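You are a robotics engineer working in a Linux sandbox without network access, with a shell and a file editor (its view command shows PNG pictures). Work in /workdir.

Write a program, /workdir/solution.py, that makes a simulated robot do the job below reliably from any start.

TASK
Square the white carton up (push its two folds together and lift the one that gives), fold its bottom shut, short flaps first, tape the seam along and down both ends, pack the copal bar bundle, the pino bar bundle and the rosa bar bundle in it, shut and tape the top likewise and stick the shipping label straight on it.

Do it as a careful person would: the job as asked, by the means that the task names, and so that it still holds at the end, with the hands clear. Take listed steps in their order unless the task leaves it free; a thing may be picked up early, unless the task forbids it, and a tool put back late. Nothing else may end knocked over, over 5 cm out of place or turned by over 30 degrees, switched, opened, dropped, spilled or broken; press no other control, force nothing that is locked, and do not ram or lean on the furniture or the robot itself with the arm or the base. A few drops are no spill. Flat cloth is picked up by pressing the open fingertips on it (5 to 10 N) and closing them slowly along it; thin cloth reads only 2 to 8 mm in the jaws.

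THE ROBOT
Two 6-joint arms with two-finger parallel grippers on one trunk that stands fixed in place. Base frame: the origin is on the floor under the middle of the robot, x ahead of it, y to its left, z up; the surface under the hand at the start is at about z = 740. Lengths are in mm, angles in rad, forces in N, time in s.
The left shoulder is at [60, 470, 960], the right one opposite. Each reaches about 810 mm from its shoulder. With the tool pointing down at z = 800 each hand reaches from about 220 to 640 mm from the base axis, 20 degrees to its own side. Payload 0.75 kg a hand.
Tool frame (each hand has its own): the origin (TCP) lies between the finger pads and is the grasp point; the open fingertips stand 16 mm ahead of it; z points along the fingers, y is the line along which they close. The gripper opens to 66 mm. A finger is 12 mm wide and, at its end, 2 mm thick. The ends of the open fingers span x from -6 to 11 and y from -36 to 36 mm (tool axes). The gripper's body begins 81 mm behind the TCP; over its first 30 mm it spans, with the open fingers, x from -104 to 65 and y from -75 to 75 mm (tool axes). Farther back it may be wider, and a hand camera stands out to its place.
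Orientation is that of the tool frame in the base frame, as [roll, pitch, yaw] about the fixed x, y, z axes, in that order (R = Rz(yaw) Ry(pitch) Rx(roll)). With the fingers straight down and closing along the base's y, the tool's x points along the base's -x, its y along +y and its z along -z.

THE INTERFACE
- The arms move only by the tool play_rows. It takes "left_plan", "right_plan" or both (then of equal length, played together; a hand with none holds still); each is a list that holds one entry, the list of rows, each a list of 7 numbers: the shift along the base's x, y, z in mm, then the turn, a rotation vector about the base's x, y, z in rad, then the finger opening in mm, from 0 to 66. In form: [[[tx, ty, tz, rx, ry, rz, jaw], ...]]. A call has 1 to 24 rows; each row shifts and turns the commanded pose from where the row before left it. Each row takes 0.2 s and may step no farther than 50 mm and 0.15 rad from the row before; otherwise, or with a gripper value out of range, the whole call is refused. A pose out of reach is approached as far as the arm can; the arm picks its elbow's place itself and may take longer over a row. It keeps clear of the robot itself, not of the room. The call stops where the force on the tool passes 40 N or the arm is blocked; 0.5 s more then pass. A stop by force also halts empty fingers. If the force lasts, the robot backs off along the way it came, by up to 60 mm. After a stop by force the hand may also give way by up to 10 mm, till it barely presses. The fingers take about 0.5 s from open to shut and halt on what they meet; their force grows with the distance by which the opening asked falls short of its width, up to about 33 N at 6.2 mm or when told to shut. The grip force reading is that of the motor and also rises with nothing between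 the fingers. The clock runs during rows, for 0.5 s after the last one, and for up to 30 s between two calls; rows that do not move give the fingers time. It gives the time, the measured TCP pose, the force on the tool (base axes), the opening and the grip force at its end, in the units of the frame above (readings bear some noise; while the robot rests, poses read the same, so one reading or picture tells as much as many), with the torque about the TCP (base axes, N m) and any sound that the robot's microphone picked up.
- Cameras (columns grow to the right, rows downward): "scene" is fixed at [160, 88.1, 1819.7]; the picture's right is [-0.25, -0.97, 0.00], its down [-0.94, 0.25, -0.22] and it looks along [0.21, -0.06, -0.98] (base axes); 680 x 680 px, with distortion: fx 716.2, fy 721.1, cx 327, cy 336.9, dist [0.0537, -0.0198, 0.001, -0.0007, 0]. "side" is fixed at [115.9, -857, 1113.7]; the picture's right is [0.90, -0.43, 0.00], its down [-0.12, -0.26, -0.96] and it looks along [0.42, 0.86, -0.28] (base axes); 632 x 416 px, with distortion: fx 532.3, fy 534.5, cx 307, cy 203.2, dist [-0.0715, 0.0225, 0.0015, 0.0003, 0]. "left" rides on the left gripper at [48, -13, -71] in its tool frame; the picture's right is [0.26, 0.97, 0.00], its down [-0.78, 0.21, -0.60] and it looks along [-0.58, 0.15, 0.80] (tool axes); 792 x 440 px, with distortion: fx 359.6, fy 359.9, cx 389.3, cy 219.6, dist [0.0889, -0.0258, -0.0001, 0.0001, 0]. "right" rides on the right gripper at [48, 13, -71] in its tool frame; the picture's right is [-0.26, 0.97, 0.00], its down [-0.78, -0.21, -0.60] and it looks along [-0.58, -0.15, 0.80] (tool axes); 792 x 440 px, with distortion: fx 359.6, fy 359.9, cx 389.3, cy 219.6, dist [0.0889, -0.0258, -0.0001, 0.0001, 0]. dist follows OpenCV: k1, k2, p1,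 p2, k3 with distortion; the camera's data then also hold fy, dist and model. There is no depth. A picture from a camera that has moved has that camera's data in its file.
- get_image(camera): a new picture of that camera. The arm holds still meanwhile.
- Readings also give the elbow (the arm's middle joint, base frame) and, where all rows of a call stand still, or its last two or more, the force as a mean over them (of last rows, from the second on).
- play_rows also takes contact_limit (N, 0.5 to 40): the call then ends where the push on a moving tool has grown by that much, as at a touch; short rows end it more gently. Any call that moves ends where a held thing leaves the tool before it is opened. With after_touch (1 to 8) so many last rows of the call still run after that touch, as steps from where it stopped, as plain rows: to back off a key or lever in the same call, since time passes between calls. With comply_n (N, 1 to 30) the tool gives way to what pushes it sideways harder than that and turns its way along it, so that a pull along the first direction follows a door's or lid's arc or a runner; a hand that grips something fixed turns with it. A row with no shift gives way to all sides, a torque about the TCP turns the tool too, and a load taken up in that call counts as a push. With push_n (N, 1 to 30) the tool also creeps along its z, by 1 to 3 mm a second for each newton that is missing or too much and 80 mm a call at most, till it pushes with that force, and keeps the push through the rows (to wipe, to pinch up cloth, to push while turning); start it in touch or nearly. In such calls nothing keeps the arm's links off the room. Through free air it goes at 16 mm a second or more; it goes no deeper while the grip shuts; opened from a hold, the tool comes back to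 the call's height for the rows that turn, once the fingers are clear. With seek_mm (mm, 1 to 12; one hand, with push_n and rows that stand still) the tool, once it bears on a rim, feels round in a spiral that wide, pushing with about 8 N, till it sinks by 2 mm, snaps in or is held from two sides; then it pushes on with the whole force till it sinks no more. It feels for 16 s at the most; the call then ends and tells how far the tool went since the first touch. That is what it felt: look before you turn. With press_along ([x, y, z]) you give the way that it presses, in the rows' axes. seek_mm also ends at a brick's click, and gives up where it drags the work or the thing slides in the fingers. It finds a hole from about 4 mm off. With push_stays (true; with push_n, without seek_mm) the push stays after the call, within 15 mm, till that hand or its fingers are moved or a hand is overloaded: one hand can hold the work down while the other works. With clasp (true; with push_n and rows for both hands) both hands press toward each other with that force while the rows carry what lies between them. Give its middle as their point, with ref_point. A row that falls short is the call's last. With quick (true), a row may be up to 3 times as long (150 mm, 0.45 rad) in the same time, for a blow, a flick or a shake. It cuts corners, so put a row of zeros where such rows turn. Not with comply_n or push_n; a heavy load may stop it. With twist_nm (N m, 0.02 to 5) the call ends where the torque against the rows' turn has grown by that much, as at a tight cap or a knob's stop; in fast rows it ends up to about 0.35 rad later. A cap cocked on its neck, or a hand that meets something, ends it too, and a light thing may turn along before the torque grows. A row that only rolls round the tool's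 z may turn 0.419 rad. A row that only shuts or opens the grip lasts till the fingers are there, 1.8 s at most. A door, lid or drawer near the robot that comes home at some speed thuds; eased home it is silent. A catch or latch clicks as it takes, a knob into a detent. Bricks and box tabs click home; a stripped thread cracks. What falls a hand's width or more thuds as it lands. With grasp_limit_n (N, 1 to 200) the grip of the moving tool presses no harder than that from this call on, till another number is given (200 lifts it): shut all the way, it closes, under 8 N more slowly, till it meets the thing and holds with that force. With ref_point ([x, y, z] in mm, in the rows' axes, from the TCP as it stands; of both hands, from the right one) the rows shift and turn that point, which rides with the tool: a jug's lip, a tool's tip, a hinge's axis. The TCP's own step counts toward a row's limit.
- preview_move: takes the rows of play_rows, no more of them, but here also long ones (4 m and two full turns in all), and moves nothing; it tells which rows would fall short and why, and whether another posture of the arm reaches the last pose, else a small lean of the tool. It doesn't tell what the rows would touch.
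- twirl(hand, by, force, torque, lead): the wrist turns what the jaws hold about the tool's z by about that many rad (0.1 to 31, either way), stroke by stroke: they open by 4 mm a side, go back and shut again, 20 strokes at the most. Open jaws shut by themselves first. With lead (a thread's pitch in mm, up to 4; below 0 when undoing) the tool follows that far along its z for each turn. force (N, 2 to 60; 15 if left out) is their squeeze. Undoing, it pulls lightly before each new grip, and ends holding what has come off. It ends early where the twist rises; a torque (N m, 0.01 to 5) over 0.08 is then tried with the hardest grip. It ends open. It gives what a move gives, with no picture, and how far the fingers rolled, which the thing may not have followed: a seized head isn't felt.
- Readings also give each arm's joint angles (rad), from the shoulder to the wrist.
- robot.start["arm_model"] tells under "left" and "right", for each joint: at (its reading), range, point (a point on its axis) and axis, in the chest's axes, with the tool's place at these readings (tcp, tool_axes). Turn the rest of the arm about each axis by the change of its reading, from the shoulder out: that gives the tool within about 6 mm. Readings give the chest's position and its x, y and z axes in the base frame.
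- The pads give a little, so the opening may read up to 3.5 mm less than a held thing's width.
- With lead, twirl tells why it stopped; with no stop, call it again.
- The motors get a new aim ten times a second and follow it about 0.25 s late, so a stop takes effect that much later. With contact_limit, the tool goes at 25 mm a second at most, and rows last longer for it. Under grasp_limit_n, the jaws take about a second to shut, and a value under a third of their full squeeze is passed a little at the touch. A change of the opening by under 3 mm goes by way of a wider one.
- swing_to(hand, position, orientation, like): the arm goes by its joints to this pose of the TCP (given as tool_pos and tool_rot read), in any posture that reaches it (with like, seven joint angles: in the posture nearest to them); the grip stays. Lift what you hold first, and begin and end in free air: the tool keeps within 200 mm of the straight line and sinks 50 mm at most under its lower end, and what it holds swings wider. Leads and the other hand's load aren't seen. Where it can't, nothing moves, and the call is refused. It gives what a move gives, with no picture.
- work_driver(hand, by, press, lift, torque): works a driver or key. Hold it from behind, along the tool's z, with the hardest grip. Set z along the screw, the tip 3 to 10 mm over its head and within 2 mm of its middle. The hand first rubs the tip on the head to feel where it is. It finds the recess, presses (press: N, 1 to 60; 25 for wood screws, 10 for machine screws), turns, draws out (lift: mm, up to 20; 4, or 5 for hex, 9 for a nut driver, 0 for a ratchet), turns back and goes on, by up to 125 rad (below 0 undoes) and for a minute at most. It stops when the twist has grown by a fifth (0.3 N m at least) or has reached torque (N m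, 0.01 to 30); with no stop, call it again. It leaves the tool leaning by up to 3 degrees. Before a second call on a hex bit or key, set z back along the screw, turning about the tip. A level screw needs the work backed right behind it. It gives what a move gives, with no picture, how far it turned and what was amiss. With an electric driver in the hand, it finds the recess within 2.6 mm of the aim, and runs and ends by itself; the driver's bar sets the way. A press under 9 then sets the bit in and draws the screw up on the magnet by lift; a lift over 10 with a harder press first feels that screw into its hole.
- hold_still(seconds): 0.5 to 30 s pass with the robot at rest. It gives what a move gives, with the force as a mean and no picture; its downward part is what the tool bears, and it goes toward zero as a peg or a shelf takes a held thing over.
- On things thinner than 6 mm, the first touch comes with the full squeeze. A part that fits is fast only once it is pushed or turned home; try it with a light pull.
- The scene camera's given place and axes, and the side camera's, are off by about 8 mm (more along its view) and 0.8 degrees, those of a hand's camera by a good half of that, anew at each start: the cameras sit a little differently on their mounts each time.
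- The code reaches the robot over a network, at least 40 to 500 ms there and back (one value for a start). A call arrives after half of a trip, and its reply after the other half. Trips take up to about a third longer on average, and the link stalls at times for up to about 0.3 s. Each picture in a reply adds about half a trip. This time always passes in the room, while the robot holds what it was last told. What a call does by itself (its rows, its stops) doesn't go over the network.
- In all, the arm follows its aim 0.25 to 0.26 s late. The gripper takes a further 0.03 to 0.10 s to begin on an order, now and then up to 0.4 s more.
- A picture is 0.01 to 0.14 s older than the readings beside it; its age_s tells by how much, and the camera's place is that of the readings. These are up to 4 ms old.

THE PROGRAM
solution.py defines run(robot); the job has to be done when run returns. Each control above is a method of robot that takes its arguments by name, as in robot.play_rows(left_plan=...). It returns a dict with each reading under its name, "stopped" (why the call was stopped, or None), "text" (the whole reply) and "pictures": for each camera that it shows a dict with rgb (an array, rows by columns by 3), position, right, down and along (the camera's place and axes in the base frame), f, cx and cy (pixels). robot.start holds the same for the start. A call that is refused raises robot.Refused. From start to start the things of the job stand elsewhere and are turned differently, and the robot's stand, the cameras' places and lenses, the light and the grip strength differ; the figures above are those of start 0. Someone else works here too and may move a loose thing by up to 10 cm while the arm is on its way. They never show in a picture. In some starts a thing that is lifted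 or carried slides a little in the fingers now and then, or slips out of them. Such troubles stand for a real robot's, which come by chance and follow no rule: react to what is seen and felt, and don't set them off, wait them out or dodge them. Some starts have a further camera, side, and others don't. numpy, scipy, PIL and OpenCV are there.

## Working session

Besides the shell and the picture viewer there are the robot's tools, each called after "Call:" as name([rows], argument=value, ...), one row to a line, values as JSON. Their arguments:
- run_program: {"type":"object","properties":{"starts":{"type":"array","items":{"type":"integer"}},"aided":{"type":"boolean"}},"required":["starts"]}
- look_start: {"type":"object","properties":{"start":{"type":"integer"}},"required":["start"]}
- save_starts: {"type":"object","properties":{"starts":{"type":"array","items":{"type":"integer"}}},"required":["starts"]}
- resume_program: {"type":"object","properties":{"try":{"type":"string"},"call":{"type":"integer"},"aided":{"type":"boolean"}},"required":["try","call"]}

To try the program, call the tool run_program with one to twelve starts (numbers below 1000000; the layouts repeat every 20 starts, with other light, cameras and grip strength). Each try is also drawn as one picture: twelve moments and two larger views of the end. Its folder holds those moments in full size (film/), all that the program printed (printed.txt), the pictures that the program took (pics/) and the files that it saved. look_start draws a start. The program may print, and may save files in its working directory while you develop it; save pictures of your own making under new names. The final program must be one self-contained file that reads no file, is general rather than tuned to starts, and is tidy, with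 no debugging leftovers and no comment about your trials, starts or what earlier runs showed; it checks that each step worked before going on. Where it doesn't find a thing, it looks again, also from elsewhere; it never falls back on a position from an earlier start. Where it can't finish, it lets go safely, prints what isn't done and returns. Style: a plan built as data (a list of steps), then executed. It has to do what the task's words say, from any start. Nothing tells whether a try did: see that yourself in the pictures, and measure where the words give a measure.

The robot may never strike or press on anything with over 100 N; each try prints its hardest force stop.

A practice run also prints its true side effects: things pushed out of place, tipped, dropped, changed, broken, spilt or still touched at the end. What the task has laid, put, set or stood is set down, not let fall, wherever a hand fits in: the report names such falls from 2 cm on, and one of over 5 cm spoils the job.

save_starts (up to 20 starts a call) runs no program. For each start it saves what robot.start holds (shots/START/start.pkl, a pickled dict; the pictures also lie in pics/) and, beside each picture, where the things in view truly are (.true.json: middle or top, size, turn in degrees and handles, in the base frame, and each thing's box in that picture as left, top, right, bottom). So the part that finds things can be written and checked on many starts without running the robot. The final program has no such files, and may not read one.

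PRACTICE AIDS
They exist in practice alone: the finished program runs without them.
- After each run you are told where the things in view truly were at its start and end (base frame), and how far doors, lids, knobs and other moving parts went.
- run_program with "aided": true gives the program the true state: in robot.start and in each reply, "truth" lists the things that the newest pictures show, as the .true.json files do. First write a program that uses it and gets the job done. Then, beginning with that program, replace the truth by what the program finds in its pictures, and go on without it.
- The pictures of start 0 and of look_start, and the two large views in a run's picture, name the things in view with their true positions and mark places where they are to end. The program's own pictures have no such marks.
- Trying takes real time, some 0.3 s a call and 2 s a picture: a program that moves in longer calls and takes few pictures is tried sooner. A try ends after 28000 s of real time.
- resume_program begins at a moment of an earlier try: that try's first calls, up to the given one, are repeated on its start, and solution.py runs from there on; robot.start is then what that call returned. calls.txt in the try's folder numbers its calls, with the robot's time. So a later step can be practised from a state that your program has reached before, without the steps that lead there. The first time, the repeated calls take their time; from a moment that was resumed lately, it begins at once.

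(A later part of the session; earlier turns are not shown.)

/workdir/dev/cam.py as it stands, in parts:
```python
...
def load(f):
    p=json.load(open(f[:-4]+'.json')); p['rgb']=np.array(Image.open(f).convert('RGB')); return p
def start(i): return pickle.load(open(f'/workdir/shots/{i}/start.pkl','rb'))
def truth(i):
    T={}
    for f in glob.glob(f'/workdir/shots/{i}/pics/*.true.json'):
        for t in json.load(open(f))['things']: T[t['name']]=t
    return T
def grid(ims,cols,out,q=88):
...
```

View /workdir/v/a.jpg

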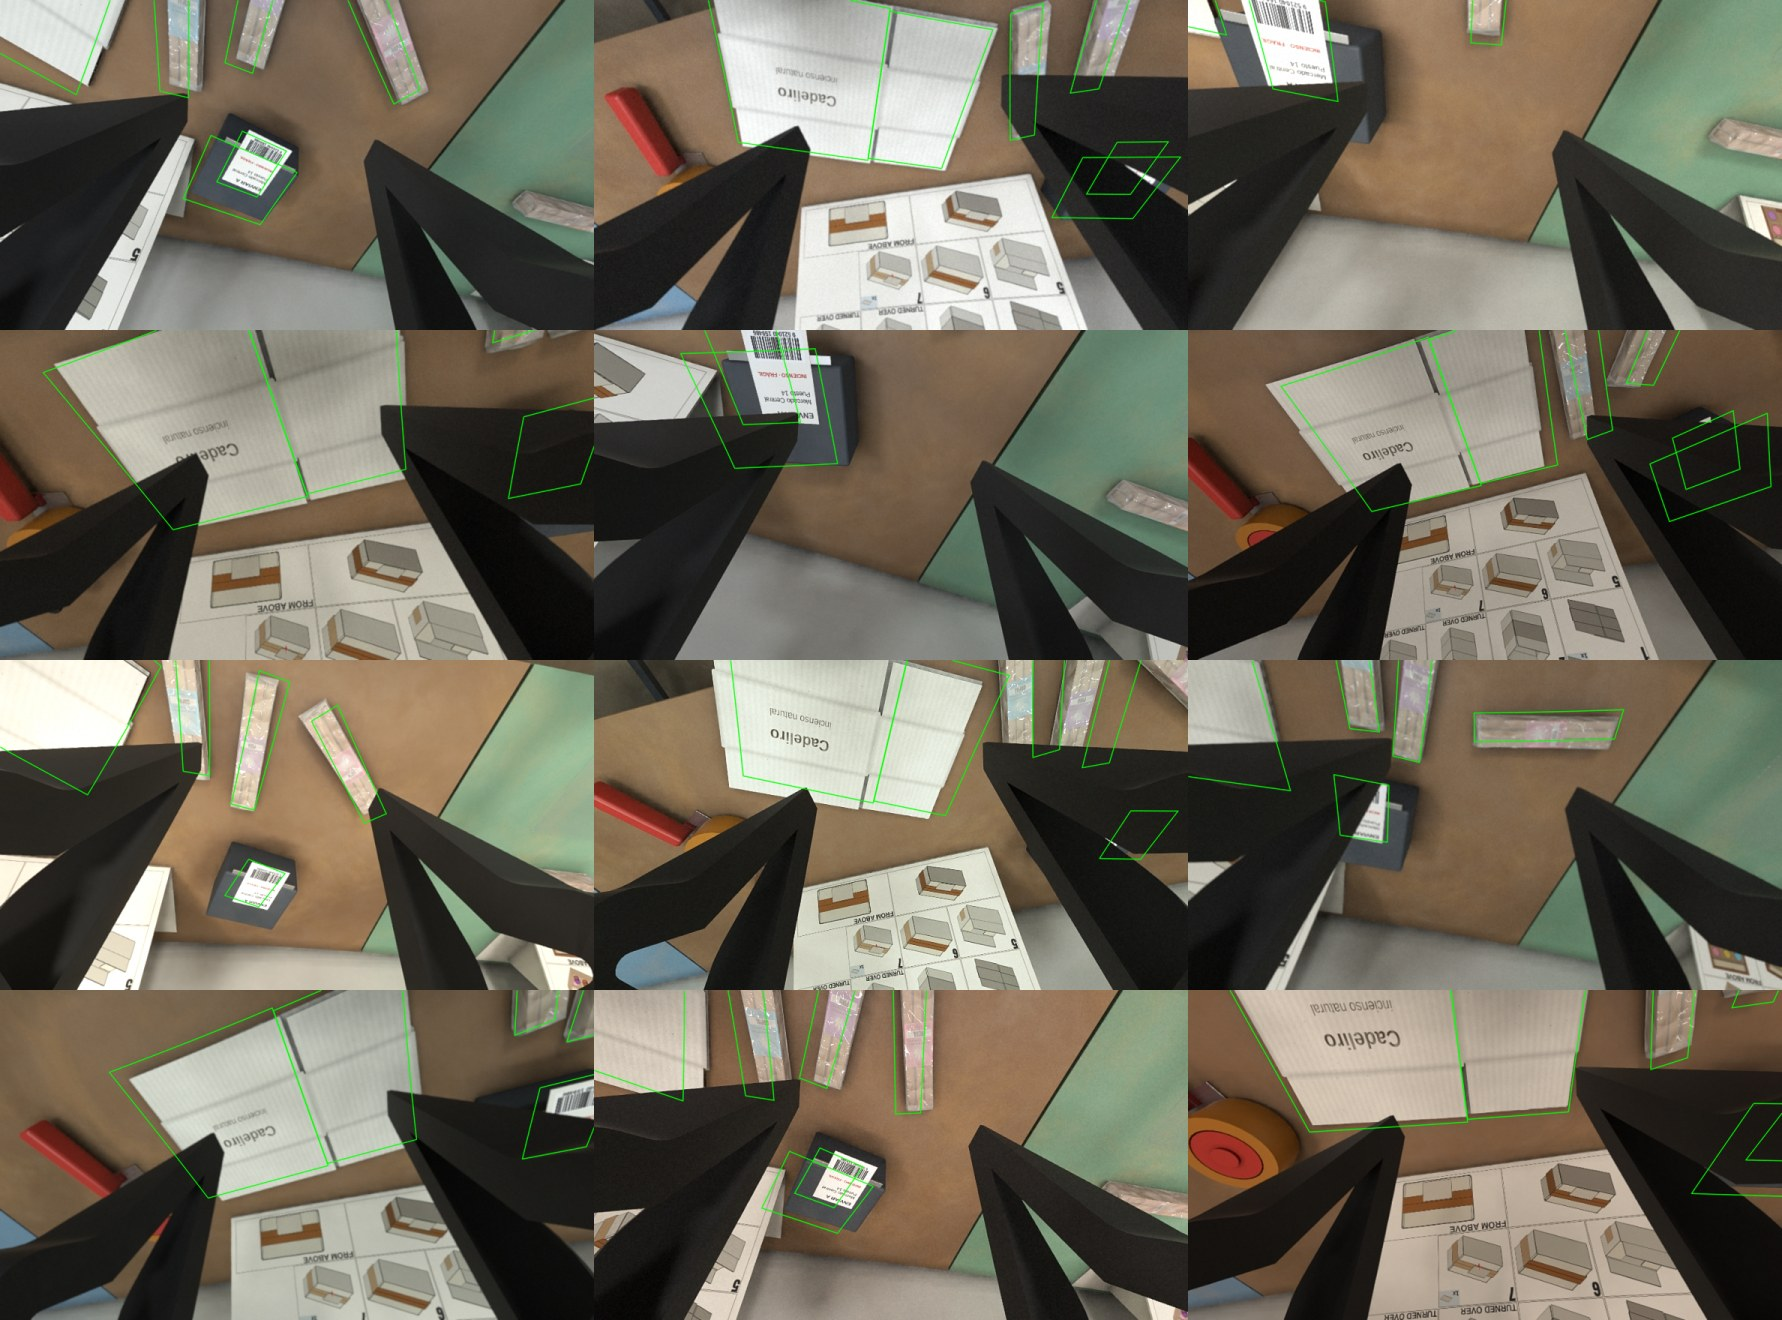

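```bash
cd /workdir/dev; cat > xlib.py <<'E'
# experiment library
import numpy as np, os, sys, time, json, pickle
from scipy.spatial.transform import Rotation as Ro
np.set_printoptions(suppress=True,precision=1,linewidth=200)
A=lambda *a: np.array(a[0] if len(a)==1 else a,float)
X,Y,Z=np.eye(3)
HANDS=('left','right')
def unit(v): v=A(v); return v/np.linalg.norm(v)
def rot(ax,deg): return Ro.from_rotvec(unit(ax)*np.radians(deg)).as_matrix()
def rv(R): return Ro.from_matrix(R).as_rotvec()
def ex(v): return Ro.from_rotvec(v).as_matrix()
def frame(z,y):
    z=unit(z); y=A(y); y=unit(y-z*(y@z)); return np.stack([np.cross(y,z),y,z],1)
def framex(z,x):
    z=unit(z); x=A(x); x=unit(x-z*(x@z)); return np.stack([x,np.cross(z,x),z],1)
DOWN=frame([0,0,-1],[0,1,0])
SH={'left':A(60,470,960),'right':A(60,-470,960)}; SG={'left':-1,'right':1}
def Rz(a): c,s=np.cos(a),np.sin(a); return A([[c,-s,0],[s,c,0],[0,0,1]])
def Ry(a): c,s=np.cos(a),np.sin(a); return A([[c,0,s],[0,1,0],[-s,0,c]])
def fk(h,q):
    s=SG[h]; R=Rz(s*q[0])@Ry(q[1]); p=SH[h]+R@A(59.55,0,300); R=R@Ry(q[2]); p=p+R@A(0,0,300)
    R=R@Rz(s*q[3])@Ry(q[4])@Rz(s*q[5]); return p+R@A(0,0,199.8),R
def ik(h,p,R):
    s=SG[h]; w=A(p)-199.8*R[:,2]-SH[h]; q1=np.arctan2(w[1],w[0]); r=np.hypot(w[0],w[1]); d=np.linalg.norm(w); L=np.hypot(59.55,300); o=np.arctan2(59.55,300)
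    dd=min(d,605.8)
    a=np.arctan2(r,w[2]); u=a-np.arccos((L*L+dd*dd-9e4)/(2*L*dd)); f=a+np.arccos((9e4+dd*dd-L*L)/(600*dd))
    M=(Rz(q1)@Ry(f)).T@R
    return A(s*q1,u-o,f-u+o,s*np.arctan2(M[1,2],M[0,2]),np.arccos(np.clip(M[2,2],-1,1)),s*np.arctan2(M[2,1],-M[2,0])),d
class Rig:
    def __init__(s,robot,cmd=None):
        s.robot=robot; s.r=robot.start; s.truth={}; s.n=0; s.log=[]
        s.cmd={h:s.pose(h) for h in HANDS}; s.jaw={h:(66 if s.r[h+'_gripper_width']>60 else 0) for h in HANDS}
        s.note(s.r); s.quiet=False
    def pose(s,h): return A(s.r[h+'_tool_pos']),Ro.from_euler('xyz',s.r[h+'_tool_rot']).as_matrix()
    def q(s,h): return A(s.r[h+'_joint angles'])[[0,1,3,4,5,6]]
    def note(s,r):
        for t in r.get('truth',[]): s.truth[t['name'].replace('white carton ','')]=dict(t,n=s.n)
    def dump(s):
        with open('log.pkl','ab') as f: pickle.dump(dict(n=s.n,r={k:v for k,v in s.r.items() if k not in('pictures',)},cmd=dict(s.cmd),jaw=dict(s.jaw),truth=dict(s.truth)),f)
    def restore(s,run,t=None):
        t=s.r['time'] if t is None else t
        e=min(readlog(run),key=lambda e:abs(e['r']['time']-t)); s.cmd=e['cmd']; s.jaw=e['jaw']
        for k,v in e['truth'].items(): s.truth.setdefault(k,v)
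        print('restored',e['r']['time'],t)
    def pic(s,*cams):
        for c in cams:
            r=s.robot.get_image(camera=c); s.n+=1; s.note(r); p=r['pictures'][c]
            with open('picinfo.pkl','ab') as f: pickle.dump(dict(cam=c,n=s.n,q={h:s.q(h) for h in HANDS},pose={h:s.pose(h) for h in HANDS},truth=dict(s.truth),time=s.r['time']),f)
        return p
    def play(s,tag='',**k):
        paths={h:k.pop(h) for h in HANDS if h in k}
        n=max(len(v) for v in paths.values())
        for i in range(0,n,24):
            plan={}
            for h,path in paths.items():
                path=path+[path[-1]]*(n-len(path)); rows=[]
                for p,R,j in path[i:i+24]:
                    p0,R0=s.cmd[h]; rows.append([float(v) for v in (*(p-p0),*rv(R@R0.T),j)]); s.cmd[h]=(A(p),R); s.jaw[h]=j
                plan[h+'_plan']=[rows]
            s.r=s.robot.play_rows(**plan,**k); s.n+=1; s.note(s.r)
            s.report(tag,paths)
            if s.r['stopped']:
                for h in paths: s.cmd[h]=s.pose(h)
            s.dump()
            if s.r['stopped']: break
        return s.r
    def report(s,tag,hs):
        if s.quiet and not s.r['stopped']: return
        o=f"{s.r['time']:.1f} {tag}"
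        for h in hs:
            p,R=s.pose(h); o+=f" | {h[0]} {p.round().astype(int)} e{(p-s.cmd[h][0]).round().astype(int)} r{np.degrees(rv(R@s.cmd[h][1].T)).round().astype(int)} F{A(s.r[h+'_wrist_force']).round().astype(int)} w{s.r[h+'_gripper_width']}"
        ext={k:v for k,v in s.r.items() if not k.startswith(('left_','right_','chest','text','time','truth','pictures')) and v and 'joints allow' not in k}
        print(o,ext or '')
    def line(s,h,wps,v=30,w=0.13):
        p0,R0=s.cmd[h]; j0=s.jaw[h]; out=[]
        for wp in wps:
            if isinstance(wp,int): out+=[(p0,R0,j0)]*wp; continue
            wp=tuple(wp)+(None,)*4; p=p0 if wp[0] is None else A(wp[0]); R=R0 if wp[1] is None else wp[1]; j=j0 if wp[2] is None else wp[2]
            d=rv(R@R0.T); n=wp[3] or int(max(1,np.ceil(np.linalg.norm(p-p0)/v-1e-6),np.ceil(np.linalg.norm(d)/w-1e-6)))
            out+=[(p0+(p-p0)*t,ex(d*t)@R0,j) for t in np.arange(1,n+1)/n]; p0,R0,j0=p,R,j
        return out
    def go(s,tag='',v=30,w=0.13,**k):
        for h in HANDS:
            if h in k: k[h]=s.line(h,k[h],v,w)
        return s.play(tag,**k)
    def hold(s,t):
        s.r=s.robot.hold_still(seconds=t); s.n+=1; s.note(s.r); s.dump()
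    def carton(s):
        T=s.truth; c=T['white carton']
        f=lambda e:[int(T[n+' '+e+' flap']['now']) if T.get(n+' '+e+' flap',{}).get('n')==s.n else None for n in('left','right','front','back')]
        print('   carton',c['centre'],c['yaw'],c['tilt'],'wall',[T[n]['now'] for n in('left wall','right wall','back wall') if T.get(n,{}).get('n')==s.n],'bottom LRFB',f('bottom'),'top',f('top'))
def readlog(run,name='log.pkl'):
    import glob
    out=[]
    with open(glob.glob(f'/workdir/runs/{run}*/{name}')[0],'rb') as f:
        while True:
            try: out.append(pickle.load(f))
            except EOFError: return out
E
cat > mk.sh <<'E'
#!/bin/bash
cd /workdir/dev; cat xlib.py "$@" > ../solution.py; python3 -m py_compile ../solution.py; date
E
chmod +x mk.sh
cat > e1.py <<'E'
def run(robot):
    g=Rig(robot); c=g.truth['white carton']; a=np.radians(c['yaw']); u=A(np.cos(a),np.sin(a),0); v=np.cross(Z,u); o=A(c['centre']); o[2]=740
    RL=framex(u*np.cos(np.radians(45))+v*.1-Z*np.sin(np.radians(45)),-Z); RR=framex(-u*np.cos(np.radians(70))-Z*np.sin(np.radians(70)),u)
    RL=framex(u*np.cos(np.radians(50))-Z*np.sin(np.radians(50)),-Z)
    L=lambda x,z:(o+u*x+Z*z-16*RL[:,2],RL,40)
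    Rr=lambda x,z:(o+u*x+Z*z-16*RR[:,2],RR,40)
    print(ik('left',*L(-117,0)[:2]),ik('right',*Rr(250,0)[:2]))
    g.go('over',left=[L(-117,100),2],right=[Rr(252,100),2])
    g.go('dn',left=[L(-117,30),3],right=[Rr(252,30),3])
    for z in (15,8,0,-8): g.go('dn',left=[L(-117,z),2],right=[Rr(252,z),2],v=5)
    g.pic('left','right','side')
    for i in range(1,6):
        g.go('in',left=[L(-117+5*i,-6),1],right=[Rr(252-6*i,-6),1],v=3); g.carton()
    g.pic('left','right','side')
    for th in (5,10,15,20,30,45,60,75,90,100,110):
        t=np.radians(th)
        g.go(f'arc{th}',right=[Rr(105+118*np.cos(t),118*np.sin(t)),1],v=6); g.carton()
        if th in(15,45,90): g.pic('right','side')
    g.go('off',right=[Rr(150,130),Rr(170,200)],v=10); g.carton()
    g.hold(3); g.carton()
    g.pic('side','scene')
E
./mk.sh e1.py; python3 -c "
from xlib import *
from cam import *
for i in range(3):
  s=start(i)
  for h in HANDS:
    q=A(s['arm_model'][h]['at'])[[0,1,3,4,5,6]]; p,R=fk(h,q); Rm=Ro.from_euler('xyz',s[h+'_tool_rot']).as_matrix()
    print(p-s[h+'_tool_pos'],np.degrees(rv(R@Rm.T)),ik(h,p,R)[0]-q)
for i in range(12):
  s=start(i)
  for h in HANDS[1:]:
    q=A(s['arm_model'][h]['at'])[[0,1,3,4,5,6]]; p,R=fk(h,q);c=s['pictures'][h]
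    print(R.T@(c['position']-p),100*R.T@c['along'],100*R.T@c['right'],c['f'],c['cx'],c['cy'])
"
```

```text
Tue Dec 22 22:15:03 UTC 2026
[ 0.2 -0.2  0.1] [-0.   0.1 -0.1] [-0. -0. -0.  0.  0. -0.]
[-0.1 -0.1 -0.1] [ 0.  0. -0.] [ 0. -0.  0.  0. -0.  0.]
[-0.  -0.  -0.2] [-0.1  0.  -0.1] [ 0.  0. -0.  0.  0.  0.]
[-0.1 -0.  -0.2] [-0.   0.1  0.1] [ 0. -0.  0. -0.  0. -0.]
[-0.1 -0.2 -0. ] [ 0.   0.  -0.1] [ 0. -0.  0. -0. -0.  0.]
[-0.1 -0.3 -0.1] [0.  0.1 0. ] [-0.  0.  0.  0.  0. -0.]
[ 49.2  12.8 -71.4] [-57.7 -15.3  80.2] [-25.6  96.7   0.1] 359.6 389.3 219.6
[ 47.   11.7 -71.5] [-57.8 -15.3  80.1] [-25.7  96.6  -0.1] 359.6 389.3 219.6
[ 46.7  11.8 -71.3] [-57.6 -15.3  80.3] [-25.7  96.6   0. ] 359.6 389.3 219.6
[ 49.   13.5 -71.3] [-57.7 -15.2  80.2] [-25.7  96.6  -0.2] 359.6 389.3 219.6
[ 47.6  11.5 -71.3] [-57.7 -15.4  80.2] [-25.6  96.7   0.2] 359.6 389.3 219.6
[ 48.2  11.5 -71.2] [-57.7 -15.2  80.3] [-25.7  96.7  -0.1] 359.6 389.3 219.6
[ 48.7  13.7 -71.2] [-57.6 -15.3  80.3] [-25.6  96.7   0.1] 359.6 389.3 219.6
[ 49.1  13.1 -71.4] [-57.7 -15.3  80.2] [-25.8  96.6  -0.2] 359.6 389.3 219.6
[ 46.8  13.  -71.2] [-57.6 -15.4  80.2] [-25.7  96.6   0.1] 359.6 389.3 219.6
[ 46.8  14.  -71.3] [-57.7 -15.4  80.2] [-25.8  96.6  -0. ] 359.6 389.3 219.6
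[ 46.9  12.8 -71.2] [-57.8 -15.3  80.2] [-25.7  96.6  -0.1] 359.6 389.3 219.6
[ 47.5  13.6 -71. ] [-57.8 -15.2  80.2] [-25.6  96.7  -0.1] 359.6 389.3 219.6
```

Call:
run_program(starts=[2,4], aided=true)

```text
start 2: the program ran to its end; ended at 54 s after 38 calls; force stops 0; side effects: order carton left is still touched; order label feed is still touched; picture: runs/003_start2/film.png
truly, at the start (base frame, mm): white carton middle [399.0, -104.0, 742.0], turned -87.0 degrees; copal bar bundle middle [290.0, 90.0, 753.0], turned -89.0 degrees; white carton inside top [357.0, -106.0, 808.0], turned -87.0 degrees; pino bar bundle middle [289.0, 142.0, 753.0], turned -90.0 degrees; rosa bar bundle middle [345.0, 267.0, 753.0], turned 101.0 degrees; shipping label middle [472.0, 112.0, 815.0], turned -87.0 degrees; white carton left bottom flap middle [319.0, -68.0, 748.0], turned to 0.0 degrees (shut 90.0, open 0.0); white carton front bottom flap middle [317.0, -108.0, 742.0], turned to 0.0 degrees (shut 90.0, open 0.0); white carton left wall middle [397.0, -64.0, 748.0], turned to 2.0 degrees (shut 90.0, open 0.0); white carton back bottom flap middle [323.0, -238.0, 750.0], turned to 0.0 degrees (shut 90.0, open 0.0); white carton left top flap middle [474.0, -61.0, 748.0], turned to 0.0 degrees (shut 90.0, open 0.0); white carton back wall middle [405.0, -234.0, 750.0], turned to 178.0 degrees (shut 90.0, open 0.0); white carton front top flap middle [480.0, -101.0, 742.0], turned to 0.0 degrees (shut 90.0, open 0.0); white carton right bottom flap middle [329.0, -278.0, 744.0], turned to -0.0 degrees (shut 90.0, open 0.0); white carton right wall middle [406.0, -274.0, 744.0], turned to 2.0 degrees (shut 90.0, open 0.0); white carton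 back top flap middle [486.0, -230.0, 750.0], turned to 0.0 degrees (shut 90.0, open 0.0)
truly, at the end (base frame, mm): white carton middle [395.0, -90.0, 742.0], turned -86.0 degrees; copal bar bundle middle [290.0, 90.0, 753.0], turned -89.0 degrees; white carton inside top [353.0, -93.0, 808.0], turned -86.0 degrees; pino bar bundle middle [289.0, 142.0, 753.0], turned -90.0 degrees; rosa bar bundle middle [345.0, 267.0, 753.0], turned 101.0 degrees; shipping label middle [472.0, 111.0, 815.0], turned -87.0 degrees; white carton left wall middle [392.0, -50.0, 748.0], turned to 2.0 degrees (shut 90.0, open 0.0); white carton left top flap middle [470.0, -44.0, 748.0], turned to 0.0 degrees (shut 90.0, open 0.0); white carton left bottom flap middle [315.0, -55.0, 748.0], turned to 0.0 degrees (shut 90.0, open 0.0); white carton front top flap middle [476.0, -84.0, 742.0], turned to 0.0 degrees (shut 90.0, open 0.0); white carton front bottom flap middle [314.0, -96.0, 742.0], turned to 0.0 degrees (shut 90.0, open 0.0); label feeder middle [510.0, 113.0, 777.0], turned -87.0 degrees; white carton right wall middle [408.0, -259.0, 744.0], turned to 2.0 degrees (shut 90.0, open 0.0); white carton back wall middle [405.0, -219.0, 750.0], turned to 178.0 degrees (shut 90.0, open 0.0); white carton right bottom flap middle [331.0, -265.0, 744.0], turned to -0.0 degrees (shut 90.0, open 0.0); white carton right top flap middle [485.0, -254.0, 744.0], turned to -0.0 degrees (shut 90.0, open 0.0)
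truly, parts that move: white carton left bottom flap turns from 90 (shut) to 0 (open) degrees: 0 at the start, 0 to 0 on the way, 0 at the end; white carton front bottom flap turns from 90 (shut) to 0 (open) degrees: 0 at the start, 0 to 0 on the way, 0 at the end; white carton left wall turns from 90 (shut) to 0 (open) degrees: 2 at the start, 2 to 2 on the way, 2 at the end; white carton back bottom flap turns from 90 (shut) to 0 (open) degrees: 0 at the start, 0 to 0 on the way, 0 at the end; white carton left top flap turns from 90 (shut) to 0 (open) degrees: 0 at the start, 0 to 0 on the way, 0 at the end; white carton back wall turns from 90 (shut) to 0 (open) degrees: 178 at the start, 178 to 178 on the way, 178 at the end; white carton front top flap turns from 90 (shut) to 0 (open) degrees: 0 at the start, 0 to 0 on the way, 0 at the end; white carton right bottom flap turns from 90 (shut) to 0 (open) degrees: -0 at the start, -0 to -0 on the way, -0 at the end
   0 768] e[ 8  2 22] r[-2 -1  0] F[-7 13 19] w40.0 | r [ 407 -334  756] e[-4 -2  7] r[0 2 1] F[ 0 -1  1] w40.0 
   carton [395.0, -90.0, 742.0] -86.0 0 wall [2.0, 2.0, 178.0] bottom LRFB [0, 0, 0, 0] top [0, 0, 0, None]
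23.6 arc5 | r [ 402 -334  758] e[-9 -2 -7] r[0 3 0] F[ 0  0 -2] w40.0 
   carton [395.0, -90.0, 742.0] -86.0 0 wall [2.0, 2.0, 178.0] bottom LRFB [0, 0, 0, 0] top [0, 0, 0, None]
25.1 arc10 | r [ 402 -333  770] e[-8 -2 -6] r[0 3 0] F[ 0  0 -3] w40.0 
   carton [395.0, -90.0, 742.0] -86.0 0 wall [2.0, 2.0, 178.0] bottom LRFB [0, 0, 0, 0] top [0, 0, 0, None]
26.6 arc15 | r [ 402 -330  779] e[-9 -2 -6] r[0 4 0] F[-1 -1 -2] w40.0 
   carton [395.0, -90.0, 742.0] -86.0 0 wall [2.0, 2.0, 178.0] bottom LRFB [0, 0, 0, 0] top [0, 0, 0, None]
28.8 arc20 | r [ 402 -328  788] e[-9 -3 -7] r[0 3 0] F[ 0  0 -3] w40.0 
   carton [395.0, -90.0, 742.0] -86.0 0 wall [2.0, 2.0, 178.0] bottom LRFB [0, 0, 0, 0] top [0, 0, 0, None]
30.6 arc30 | r [ 401 -319  808] e[-9 -2 -6] r[0 3 0] F[ 0  0 -2] w40.0 
   carton [395.0, -90.0, 742.0] -86.0 0 wall [2.0, 2.0, 178.0] bottom LRFB [0, 0, 0, 0] top [0, 0, 0, None]
32.8 arc45 | r [ 402 -300  832] e[-7 -2 -7] r[0 3 0] F[ 0  0 -2] w40.0 
   carton [395.0, -90.0, 742.0] -86.0 0 wall [2.0, 2.0, 178.0] bottom LRFB [0, 0, 0, 0] top [0, 0, 0, None]
35.7 arc60 | r [ 401 -277  849] e[-7 -3 -8] r[0 3 0] F[ 0  0 -2] w40.0 
   carton [395.0, -90.0, 742.0] -86.0 0 wall [2.0, 2.0, 178.0] bottom LRFB [0, 0, 0, 0] top [0, 0, 0, None]
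37.9 arc75 | r [ 400 -248  861] e[-6 -3 -8] r[0 3 0] F[-1 -1 -3] w40.0 
   carton [395.0, -90.0, 742.0] -86.0 0 wall [2.0, 2.0, 178.0] bottom LRFB [0, 0, 0, 0] top [0, None, 0, 0]
40.1 arc90 | r [ 400 -216  875] e[-5 -2  2] r[0 2 0] F[-1 -1 -1] w40.0 
   carton [395.0, -90.0, 742.0] -86.0 0 wall [2.0, 2.0, 178.0] bottom LRFB [0, 0, 0, 0] top [0, None, 0, 0]
42.8 arc100 | r [ 398 -196  876] e[-6 -2  5] r[0 2 1] F[-2 -2  1] w40.0 
   carton [395.0, -90.0, 742.0] -86.0 0 wall [2.0, 2.0, 178.0] bottom LRFB [0, None, 0, 0] top [0, None, 0, 0]
44.6 arc110 | r [ 397 -176  871] e[-5 -2  5] r[0 2 1] F[-4 -2  1] w40.0 
   carton [395.0, -90.0, 742.0] -86.0 0 wall [2.0, 2.0, 178.0] bottom LRFB [0, None, 0, 0] top [0, None, 0, 0]
48.8 off | r [ 404 -280  948] e[-4  0 -7] r[0 3 1] F[ 0  0 -2] w40.0 
   carton [395.0, -90.0, 742.0] -86.0 0 wall [2.0, 2.0, 178.0] bottom LRFB [0, 0, 0, 0] top [0, None, 0, None]
   carton [395.0, -90.0, 742.0] -86.0 0 wall [2.0, 2.0, 178.0] bottom LRFB [0, 0, 0, None] top [0, 0, 0, None]

start 4: the program ran to its end; ended at 56 s after 38 calls; force stops 4, the hardest at 46 N; side effects: order label feed is still touched; picture: runs/003_start4/film.png
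truly, at the start (base frame, mm): white carton middle [377.0, -93.0, 742.0], turned -88.0 degrees; copal bar bundle middle [352.0, 61.0, 753.0], turned -81.0 degrees; white carton inside top [335.0, -95.0, 808.0], turned -88.0 degrees; pino bar bundle middle [299.0, 151.0, 753.0], turned -110.0 degrees; rosa bar bundle middle [296.0, 290.0, 753.0], turned 119.0 degrees; shipping label middle [471.0, 183.0, 815.0], turned -72.0 degrees; label feeder middle [507.0, 195.0, 777.0], turned -72.0 degrees; white carton left bottom flap middle [298.0, -56.0, 748.0], turned to 0.0 degrees (shut 90.0, open 0.0); white carton front bottom flap middle [296.0, -96.0, 742.0], turned to 0.0 degrees (shut 90.0, open 0.0); white carton left wall middle [376.0, -53.0, 748.0], turned to 2.0 degrees (shut 90.0, open 0.0); white carton left top flap middle [453.0, -50.0, 748.0], turned to 0.0 degrees (shut 90.0, open 0.0); white carton back bottom flap middle [302.0, -226.0, 750.0], turned to 0.0 degrees (shut 90.0, open 0.0); white carton front top flap middle [459.0, -90.0, 742.0], turned to 0.0 degrees (shut 90.0, open 0.0); white carton back wall middle [383.0, -223.0, 750.0], turned to 178.0 degrees (shut 90.0, open 0.0); white carton right bottom flap middle [307.0, -266.0, 744.0], turned to -0.0 degrees (shut 90.0, open 0.0); white carton right wall middle [384.0, -263.0, 744.0], turned to 2.0 degrees (shut 90.0, open 0.0)
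truly, at the end (base frame, mm): white carton middle [398.0, -71.0, 742.0], turned -93.0 degrees; copal bar bundle middle [370.0, 78.0, 753.0], turned -78.0 degrees; white carton inside top [356.0, -69.0, 808.0], turned -93.0 degrees; pino bar bundle middle [299.0, 151.0, 753.0], turned -110.0 degrees; rosa bar bundle middle [296.0, 290.0, 753.0], turned 119.0 degrees; shipping label middle [473.0, 183.0, 815.0], turned -71.0 degrees; white carton left wall middle [400.0, -31.0, 748.0], turned to 2.0 degrees (shut 90.0, open 0.0); white carton left top flap middle [477.0, -35.0, 748.0], turned to 0.0 degrees (shut 90.0, open 0.0); white carton left bottom flap middle [322.0, -27.0, 748.0], turned to 0.0 degrees (shut 90.0, open 0.0); white carton front top flap middle [479.0, -75.0, 742.0], turned to 0.4 degrees (shut 90.0, open 0.0); white carton front bottom flap middle [317.0, -67.0, 742.0], turned to 0.4 degrees (shut 90.0, open 0.0); label feeder middle [509.0, 195.0, 777.0], turned -71.0 degrees; white carton right wall middle [389.0, -241.0, 744.0], turned to 2.0 degrees (shut 90.0, open 0.0); white carton back wall middle [391.0, -201.0, 750.0], turned to 178.0 degrees (shut 90.0, open 0.0); white carton right bottom flap middle [312.0, -237.0, 744.0], turned to 0.1 degrees (shut 90.0, open 0.0); white carton right top flap middle [466.0, -245.0, 744.0], turned to 0.1 degrees (shut 90.0, open 0.0)
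truly, parts that move: white carton left bottom flap turns from 90 (shut) to 0 (open) degrees: 0 at the start, 0 to 0 on the way, 0 at the end; white carton front bottom flap turns from 90 (shut) to 0 (open) degrees: 0 at the start, 0 to 0.4 on the way, 0.4 at the end; white carton left wall turns from 90 (shut) to 0 (open) degrees: 2 at the start, 2 to 2.1 on the way, 2 at the end; white carton left top flap turns from 90 (shut) to 0 (open) degrees: 0 at the start, 0 to 0 on the way, 0 at the end; white carton back bottom flap turns from 90 (shut) to 0 (open) degrees: 0 at the start, 0 to 0.3 on the way, 0.3 at the end; white carton front top flap turns from 90 (shut) to 0 (open) degrees: 0 at the start, 0 to 0.4 on the way, 0.4 at the end; white carton back wall turns from 90 (shut) to 0 (open) degrees: 178 at the start, 178 to 178 on the way, 178 at the end; white carton right bottom flap turns from 90 (shut) to 0 (open) degrees: -0 at the start, -0 to 0.1 on the way, 0.1 at the end
 0, 0] top [0, 0, 0, None]
37.0 arc75 | r [ 405 -314  848] e[ 23 -80 -21] r[-3  0 -4] F[3 0 0] w40.3 {'stopped': 'stopped in row 3 (right hand): the arm was blocked (hand on something outside); the commanded pose is now the measured one', 'stops so far': '3, the hardest at 46 N', 'stopped in row 3 (right hand)': 'the arm was blocked (hand on something outside); the commanded pose is now the measured one'}
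   carton [394.0, -80.0, 770.0] -85.0 15 wall [2.0, 2.0, 178.0] bottom LRFB [0, 0, 0, 0] top [0, 0, 0, None]
40.7 arc90 | r [ 412 -300  858] e[ 32 -97 -15] r[-4 -1 -5] F[ 0 -1 -1] w40.3 {'stopped': 'stopped in row 15 (right hand): the arm was blocked (hand on something outside); the commanded pose is now the measured one', 'stops so far': '4, the hardest at 46 N', 'stopped in row 15 (right hand)': 'the arm was blocked (hand on something outside); the commanded pose is now the measured one'}
   carton [405.0, -68.0, 773.0] -86.0 17 wall [2.0, 2.0, 178.0] bottom LRFB [0, 0, 0, 0] top [0, 0, 0, None]
44.7 arc100 | r [ 416 -294  862] e[  36 -111   -9] r[-5 -2 -5] F[ 1 -1  0] w40.3 {'stopped': 'stopped in row 13 (right hand): the force on the tool passed its limit at 40 N (the readings are from after the stop); the commanded pose is now the measured one', 'stops so far': '5, the hardest at 46 N', 'stopped in row 13 (right hand)': 'the force on the tool passed its limit at 40 N (the readings are from after the stop); the commanded pose is now the measured one'}
   carton [409.0, -63.0, 774.0] -86.0 18 wall [2.0, 2.0, 178.0] bottom LRFB [0, 0, 0, 0] top [0, 0, 0, None]
47.7 arc110 | r [ 421 -291  865] e[  41 -128   -1] r[-6 -3 -4] F[0 0 0] w40.3 {'stopped': 'stopped in row 12 (right hand): the force on the tool passed its limit at 40 N (the readings are from after the stop); the commanded pose is now the measured one', 'stops so far': '6, the hardest at 46 N', 'stopped in row 12 (right hand)': 'the force on the tool passed its limit at 40 N (the readings are from after the stop); the commanded pose is now the measured one'}
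   carton [411.0, -61.0, 775.0] -86.0 18 wall [2.0, 2.0, 178.0] bottom LRFB [0, 0, 0, 0] top [0, 0, 0, None]
51.5 off | r [ 382 -268  945] e[ -2   0 -10] r[0 2 0] F[ 0  0 -3] w40.3 {'stops so far': '6, the hardest at 46 N'}
   carton [398.0, -71.0, 742.0] -93.0 0 wall [2.0, 2.0, 178.0] bottom LRFB [0, 0, 0, 0] top [0, None, 0, None]
   carton [398.0, -71.0, 742.0] -93.0 0 wall [2.0, 2.0, 178.0] bottom LRFB [0, 0, 0, None] top [0, 0, 0, None]
```

```bash
cd /workdir/dev; head -18 ../runs/003_start2/printed.txt | cut -c1-200; head -32 ../runs/003_start4/printed.txt | cut -c1-160; cat > show.py <<'E'
import sys
from cam import *
# show.py run cols scale [filters...]
run=glob.glob(f'/workdir/runs/{sys.argv[1]}*')[0]; cols=int(sys.argv[2]); sc=float(sys.argv[3]); flt=sys.argv[4:]
fs=[f for f in sorted(glob.glob(run+'/pics/*.png')) if '/000_' not in f and (not flt or any(x in f.split('/')[-1] for x in flt))]
if flt and flt[0]=='film': fs=sorted(glob.glob(run+'/film/*.png'))
ims=[]
for f in fs:
    im=cv2.resize(np.array(Image.open(f).convert('RGB')),None,fx=sc,fy=sc,interpolation=cv2.INTER_AREA if sc<1 else cv2.INTER_CUBIC)
    im=(255*(im/255.)**0.8).astype(np.uint8)
    cv2.putText(im,f.split('/')[-1][:-4],(4,16),0,0.5,(255,255,0),1); ims.append(im)
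grid(ims,cols,'/workdir/v/a.jpg'); print(len(ims))
E
python3 show.py 003_start4 3 0.8 left right side
```

```text
(array([ 0.8,  0.8,  1.6,  1.2,  0.5, -1.8]), np.float64(458.8535907062274)) (array([ 0.1,  0.5,  2.1,  0.6,  0.6, -2. ]), np.float64(358.9042627666828))
3.8 over | l [391  31 853] e[-1  7  1] r[0 1 0] F[-3  2  2] w40.0 | r [ 410 -362  862] e[-3 -1  7] r[0 2 0] F[-3  0  1] w40.0 
5.7 dn | l [388  25 784] e[-4  2  2] r[ 0  1 -1] F[-2  2  2] w40.0 | r [ 412 -361  794] e[0 0 9] r[1 1 0] F[1 0 2] w40.0 
7.5 dn | l [388  23 775] e[-4  0  8] r[-1  0 -1] F[-2  1  5] w40.0 | r [ 412 -361  780] e[0 0 9] r[1 1 0] F[1 1 1] w40.0 
9.2 dn | l [389  20 772] e[-3 -3 12] r[-1  0 -2] F[-3  0  8] w40.0 | r [ 411 -361  771] e[-2  0  8] r[1 2 0] F[-1  0  2] w40.0 
10.8 dn | l [389  18 768] e[-3 -5 15] r[-1 -1 -2] F[-3 -2 10] w40.2 | r [ 412 -361  763] e[-1  0  8] r[1 1 0] F[0 0 1] w40.0 
12.4 dn | l [390  16 768] e[-2 -7 23] r[-2 -1 -2] F[-12   9  21] w40.0 | r [ 411 -362  755] e[-1  0  8] r[1 1 0] F[ 0 -2  6] w39.7 
15.2 in | l [392  15 767] e[ 0 -3 21] r[-2 -1 -2] F[-12  10  20] w40.0 | r [ 411 -361  755] e[-1 -6  6] r[1 2 0] F[ 1 -7  9] w39.7 
   carton [399.0, -104.0, 742.0] -87.0 0 wall [2.0, 2.0, 178.0] bottom LRFB [0, 0, 0, None] top [0, 0, 0, None]
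16.6 in | l [395  12 768] e[ 2 -1 22] r[-2 -1 -1] F[-12  12  20] w40.0 | r [ 412 -360  755] e[  0 -11   6] r[ 0  2 -1] F[  0 -11  12] w39.4 
   carton [399.0, -104.0, 742.0] -87.0 0 wall [2.0, 2.0, 178.0] bottom LRFB [0, 0, 0, None] top [0, 0, 0, None]
18.0 in | l [398   7 768] e[ 5 -1 22] r[-2 -1 -1] F[-11  12  18] w40.0 | r [ 408 -344  756] e[-3 -1  7] r[0 2 1] F[-2 -1  0] w40.0 
   carton [397.0, -100.0, 742.0] -87.0 0 wall [2.0, 2.0, 178.0] bottom LRFB [0, 0, 0, 0] top [0, 0, 0, None]
19.4 in | l [400   4 768] e[ 7  1 22] r[-2 -1 -1] F[-8 12 18] w40.0 | r [ 407 -338  756] e[-4 -1  7] r[0 2 1] F[-2 -1  1] w40.0 
   carton [396.0, -95.0, 742.0] -86.0 0 wall [2.0, 2.0, 178.0] bottom LRFB [0, 0, 0, 0] top [0, 0, 0, None]
20.8 in | l [402   0 768] e[ 8  2 22] r[-2 -1  0] F[-7 13 19] w40.0 | r [ 407 -334  756] e[-4 -2  7] r[0 2 1] F[ 0 -1  1] w40.0 
   carton [395.0, -90.0, 742.0] -86.0 0 wall [2.0, 2.0, 178.0] bottom LRFB [0, 0, 0, 0] top [0, 0, 0, None]
23.6 arc5 | r [ 402 -334  758] e[-9 -2 -7] r[0 3 0] F[ 0  0 -2] w40.0 
(array([ 0.8,  0.7,  1.7,  1.3,  0.5, -1.9]), np.float64(438.6594329421871)) (array([ 0.2,  0.5,  2.2,  0.7,  0.6, -2. ]), np.float64(333.05873904593506))
3.7 over | l [370  39 854] e[-2  5  1] r[0 1 0] F[-2  3  2] w40.0 | r [ 384 -351  864] e[-2 -1  9] r[0 1 0] F[-1  0  1] w40.0 
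5.6 dn | l [372  37 786] e[-1  2  4] r[-1  1  0] F[0 1 1] w40.0 | r [ 384 -351  795] e[-1 -1 10] r[0 1 0] F[1 0 1] w40.0 
7.4 dn | l [370  38 770] e[-3  4  3] r[-1  1  0] F[-1  2  1] w40.0 | r [ 384 -351  779] e[-2 -1  9] r[0 1 1] F[0 0 2] w40.0 
8.9 dn | l [371  35 769] e[-2  1  8] r[-1  1 -1] F[-2  2  7] w39.8 | r [ 384 -351  772] e[-2 -1  9] r[0 1 1] F[0 0 2] w40.0 
10.5 dn | l [372  31 768] e[-1 -3 16] r[-2  0 -1] F[-3  0 11] w39.7 | r [ 384 -351  764] e[-2 -1  9] r[1 2 0] F[0 0 1] w40.0 
12.1 dn | l [372  30 764] e[ 0 -5 20] r[-2 -1 -1] F[-3  3 14] w39.6 | r [ 384 -351  760] e[-2 -1 13] r[1 1 0] F[-4 -3 16] w40.6 
14.8 in | l [374  27 762] e[ 1 -2 16] r[-2 -1 -1] F[-3  1 11] w39.8 | r [ 384 -351  760] e[-1 -7 11] r[1 1 0] F[ -3 -10  21] w40.5 
   carton [377.0, -93.0, 742.0] -88.0 0 wall [2.0, 2.0, 178.0] bottom LRFB [0, 0, None, 0] top [0, 0, 0, 0]
16.1 in | l [376  25 761] e[ 3  0 15] r[-2  0 -1] F[-3  5 12] w39.7 | r [ 385 -351  760] e[ -1 -13  11] r[0 1 0] F[ -5 -17  23] w41.0 
   carton [377.0, -93.0, 742.0] -88.0 0 wall [2.0, 2.0, 178.0] bottom LRFB [0, 0, None, 0] top [0, 0, 0, 0]
17.5 in | l [378  21 761] e[ 5  2 15] r[-2 -1 -1] F[-2  6 13] w39.8 | r [ 385 -351  760] e[ -1 -19  11] r[0 1 0] F[ -8 -26  28] w41.5 
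   carton [377.0, -93.0, 742.0] -88.0 0 wall [2.0, 2.0, 178.0] bottom LRFB [0, 0, 0, 0] top [0, 0, 0, None]
18.5 in | l [378  19 761] e[ 5  5 15] r[-2 -1 -1] F[ 0 -1  0] w40.0 | r [ 386 -351  760] e[  0 -25  11] r[0 1 0] F[0 0 4] w41.4 {'stopped': 'stopped in row 2 (r
   carton [377.0, -93.0, 742.0] -88.0 0 wall [2.0, 2.0, 178.0] bottom LRFB [0, 0, 0, 0] top [0, 0, 0, None]
21.0 in | l [375  11 756] e[2 2 9] r[-1  0  0] F[0 0 4] w40.3 | r [ 387 -344  760] e[  2 -24  11] r[0 0 0] F[0 1 4] w42.2 {'stopped': 'stopped in row 9 (right h
   carton [378.0, -96.0, 742.0] -88.0 0 wall [2.0, 2.0, 178.0] bottom LRFB [0, 0, 0, 0] top [0, 0, 0, None]
24.1 arc5 | r [ 384 -333  760] e[ -1 -12  -6] r[-1  1 -1] F[  0 -11  -1] w40.3 {'stops so far': '2, the hardest at 46 N'}
   carton [380.0, -94.0, 742.0] -88.0 0 wall [2.0, 2.0, 178.0] bottom LRFB [0, 0, None, 0] top [0, 0, 0, 0]
25.4 arc10 | r [ 383 -332  765] e[ -2 -13 -11] r[-1  1 -1] F[  0 -10  -3] w40.3 {'stops so far': '2, the hardest at 46 N'}
   carton [380.0, -93.0, 744.0] -88.0 1 wall [2.0, 2.0, 178.0] bottom LRFB [0, 0, None, 0] top [0, 0, 0, 0]
26.8 arc15 | r [ 382 -332  774] e[ -2 -14 -12] r[-1  1 -1] F[  0 -13  -2] w40.3 {'stops so far': '2, the hardest at 46 N'}
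   carton [380.0, -93.0, 747.0] -88.0 3 wall [2.0, 2.0, 178.0] bottom LRFB [0, 0, None, 0] top [0, 0, 0, 0]
28.9 arc20 | r [ 382 -331  784] e[ -2 -17 -12] r[-1  1 -1] F[  0 -15  -2] w40.3 {'stops so far': '2, the hardest at 46 N'}
   carton [380.0, -92.0, 750.0] -88.0 4 wall [2.0, 2.0, 178.0] bottom LRFB [0, 0, None, 0] top [0, 0, 0, 0]
30.7 arc30 | r [ 384 -328  801] e[  0 -23 -13] r[-2  1 -1] F[  0 -23   0] w40.3 {'stops so far': '2, the hardest at 46 N'}
   carton [381.0, -91.0, 755.0] -88.0 7 wall [2.0, 2.0, 178.0] bottom LRFB [0, 0, None, 0] top [0, 0, 0, 0]
32.8 arc45 | r [ 388 -320  825] e[  4 -34 -14] r[-3  1 -1] F[ -1 -30   3] w40.3 {'stops so far': '2, the hardest at 46 N'}
   carton [386.0, -85.0, 763.0] -88.0 12 wall [2.1, 2.0, 178.0] bottom LRFB [0, 0, None, 0] top [0, 0, 0, 0]
35.7 arc60 | r [ 401 -315  844] e[ 18 -53 -13] r[-3  0 -4] F[  0 -32   4] w40.3 {'stops so far': '2, the hardest at 46 N'}
   carton [392.0, -81.0, 769.0] -86.0 15 wall [2.1, 2.0, 178.0] bottom LRFB [0, 0, 0, 0] top [0, 0, 0, None]
37.0 arc75 | r [ 405 -314  848] e[ 23 -80 -21] r[-3  0 -4] F[3 0 0] w40.3 {'stopped': 'stopped in row 3 (right hand): the arm was blocked (hand on something out
13
```

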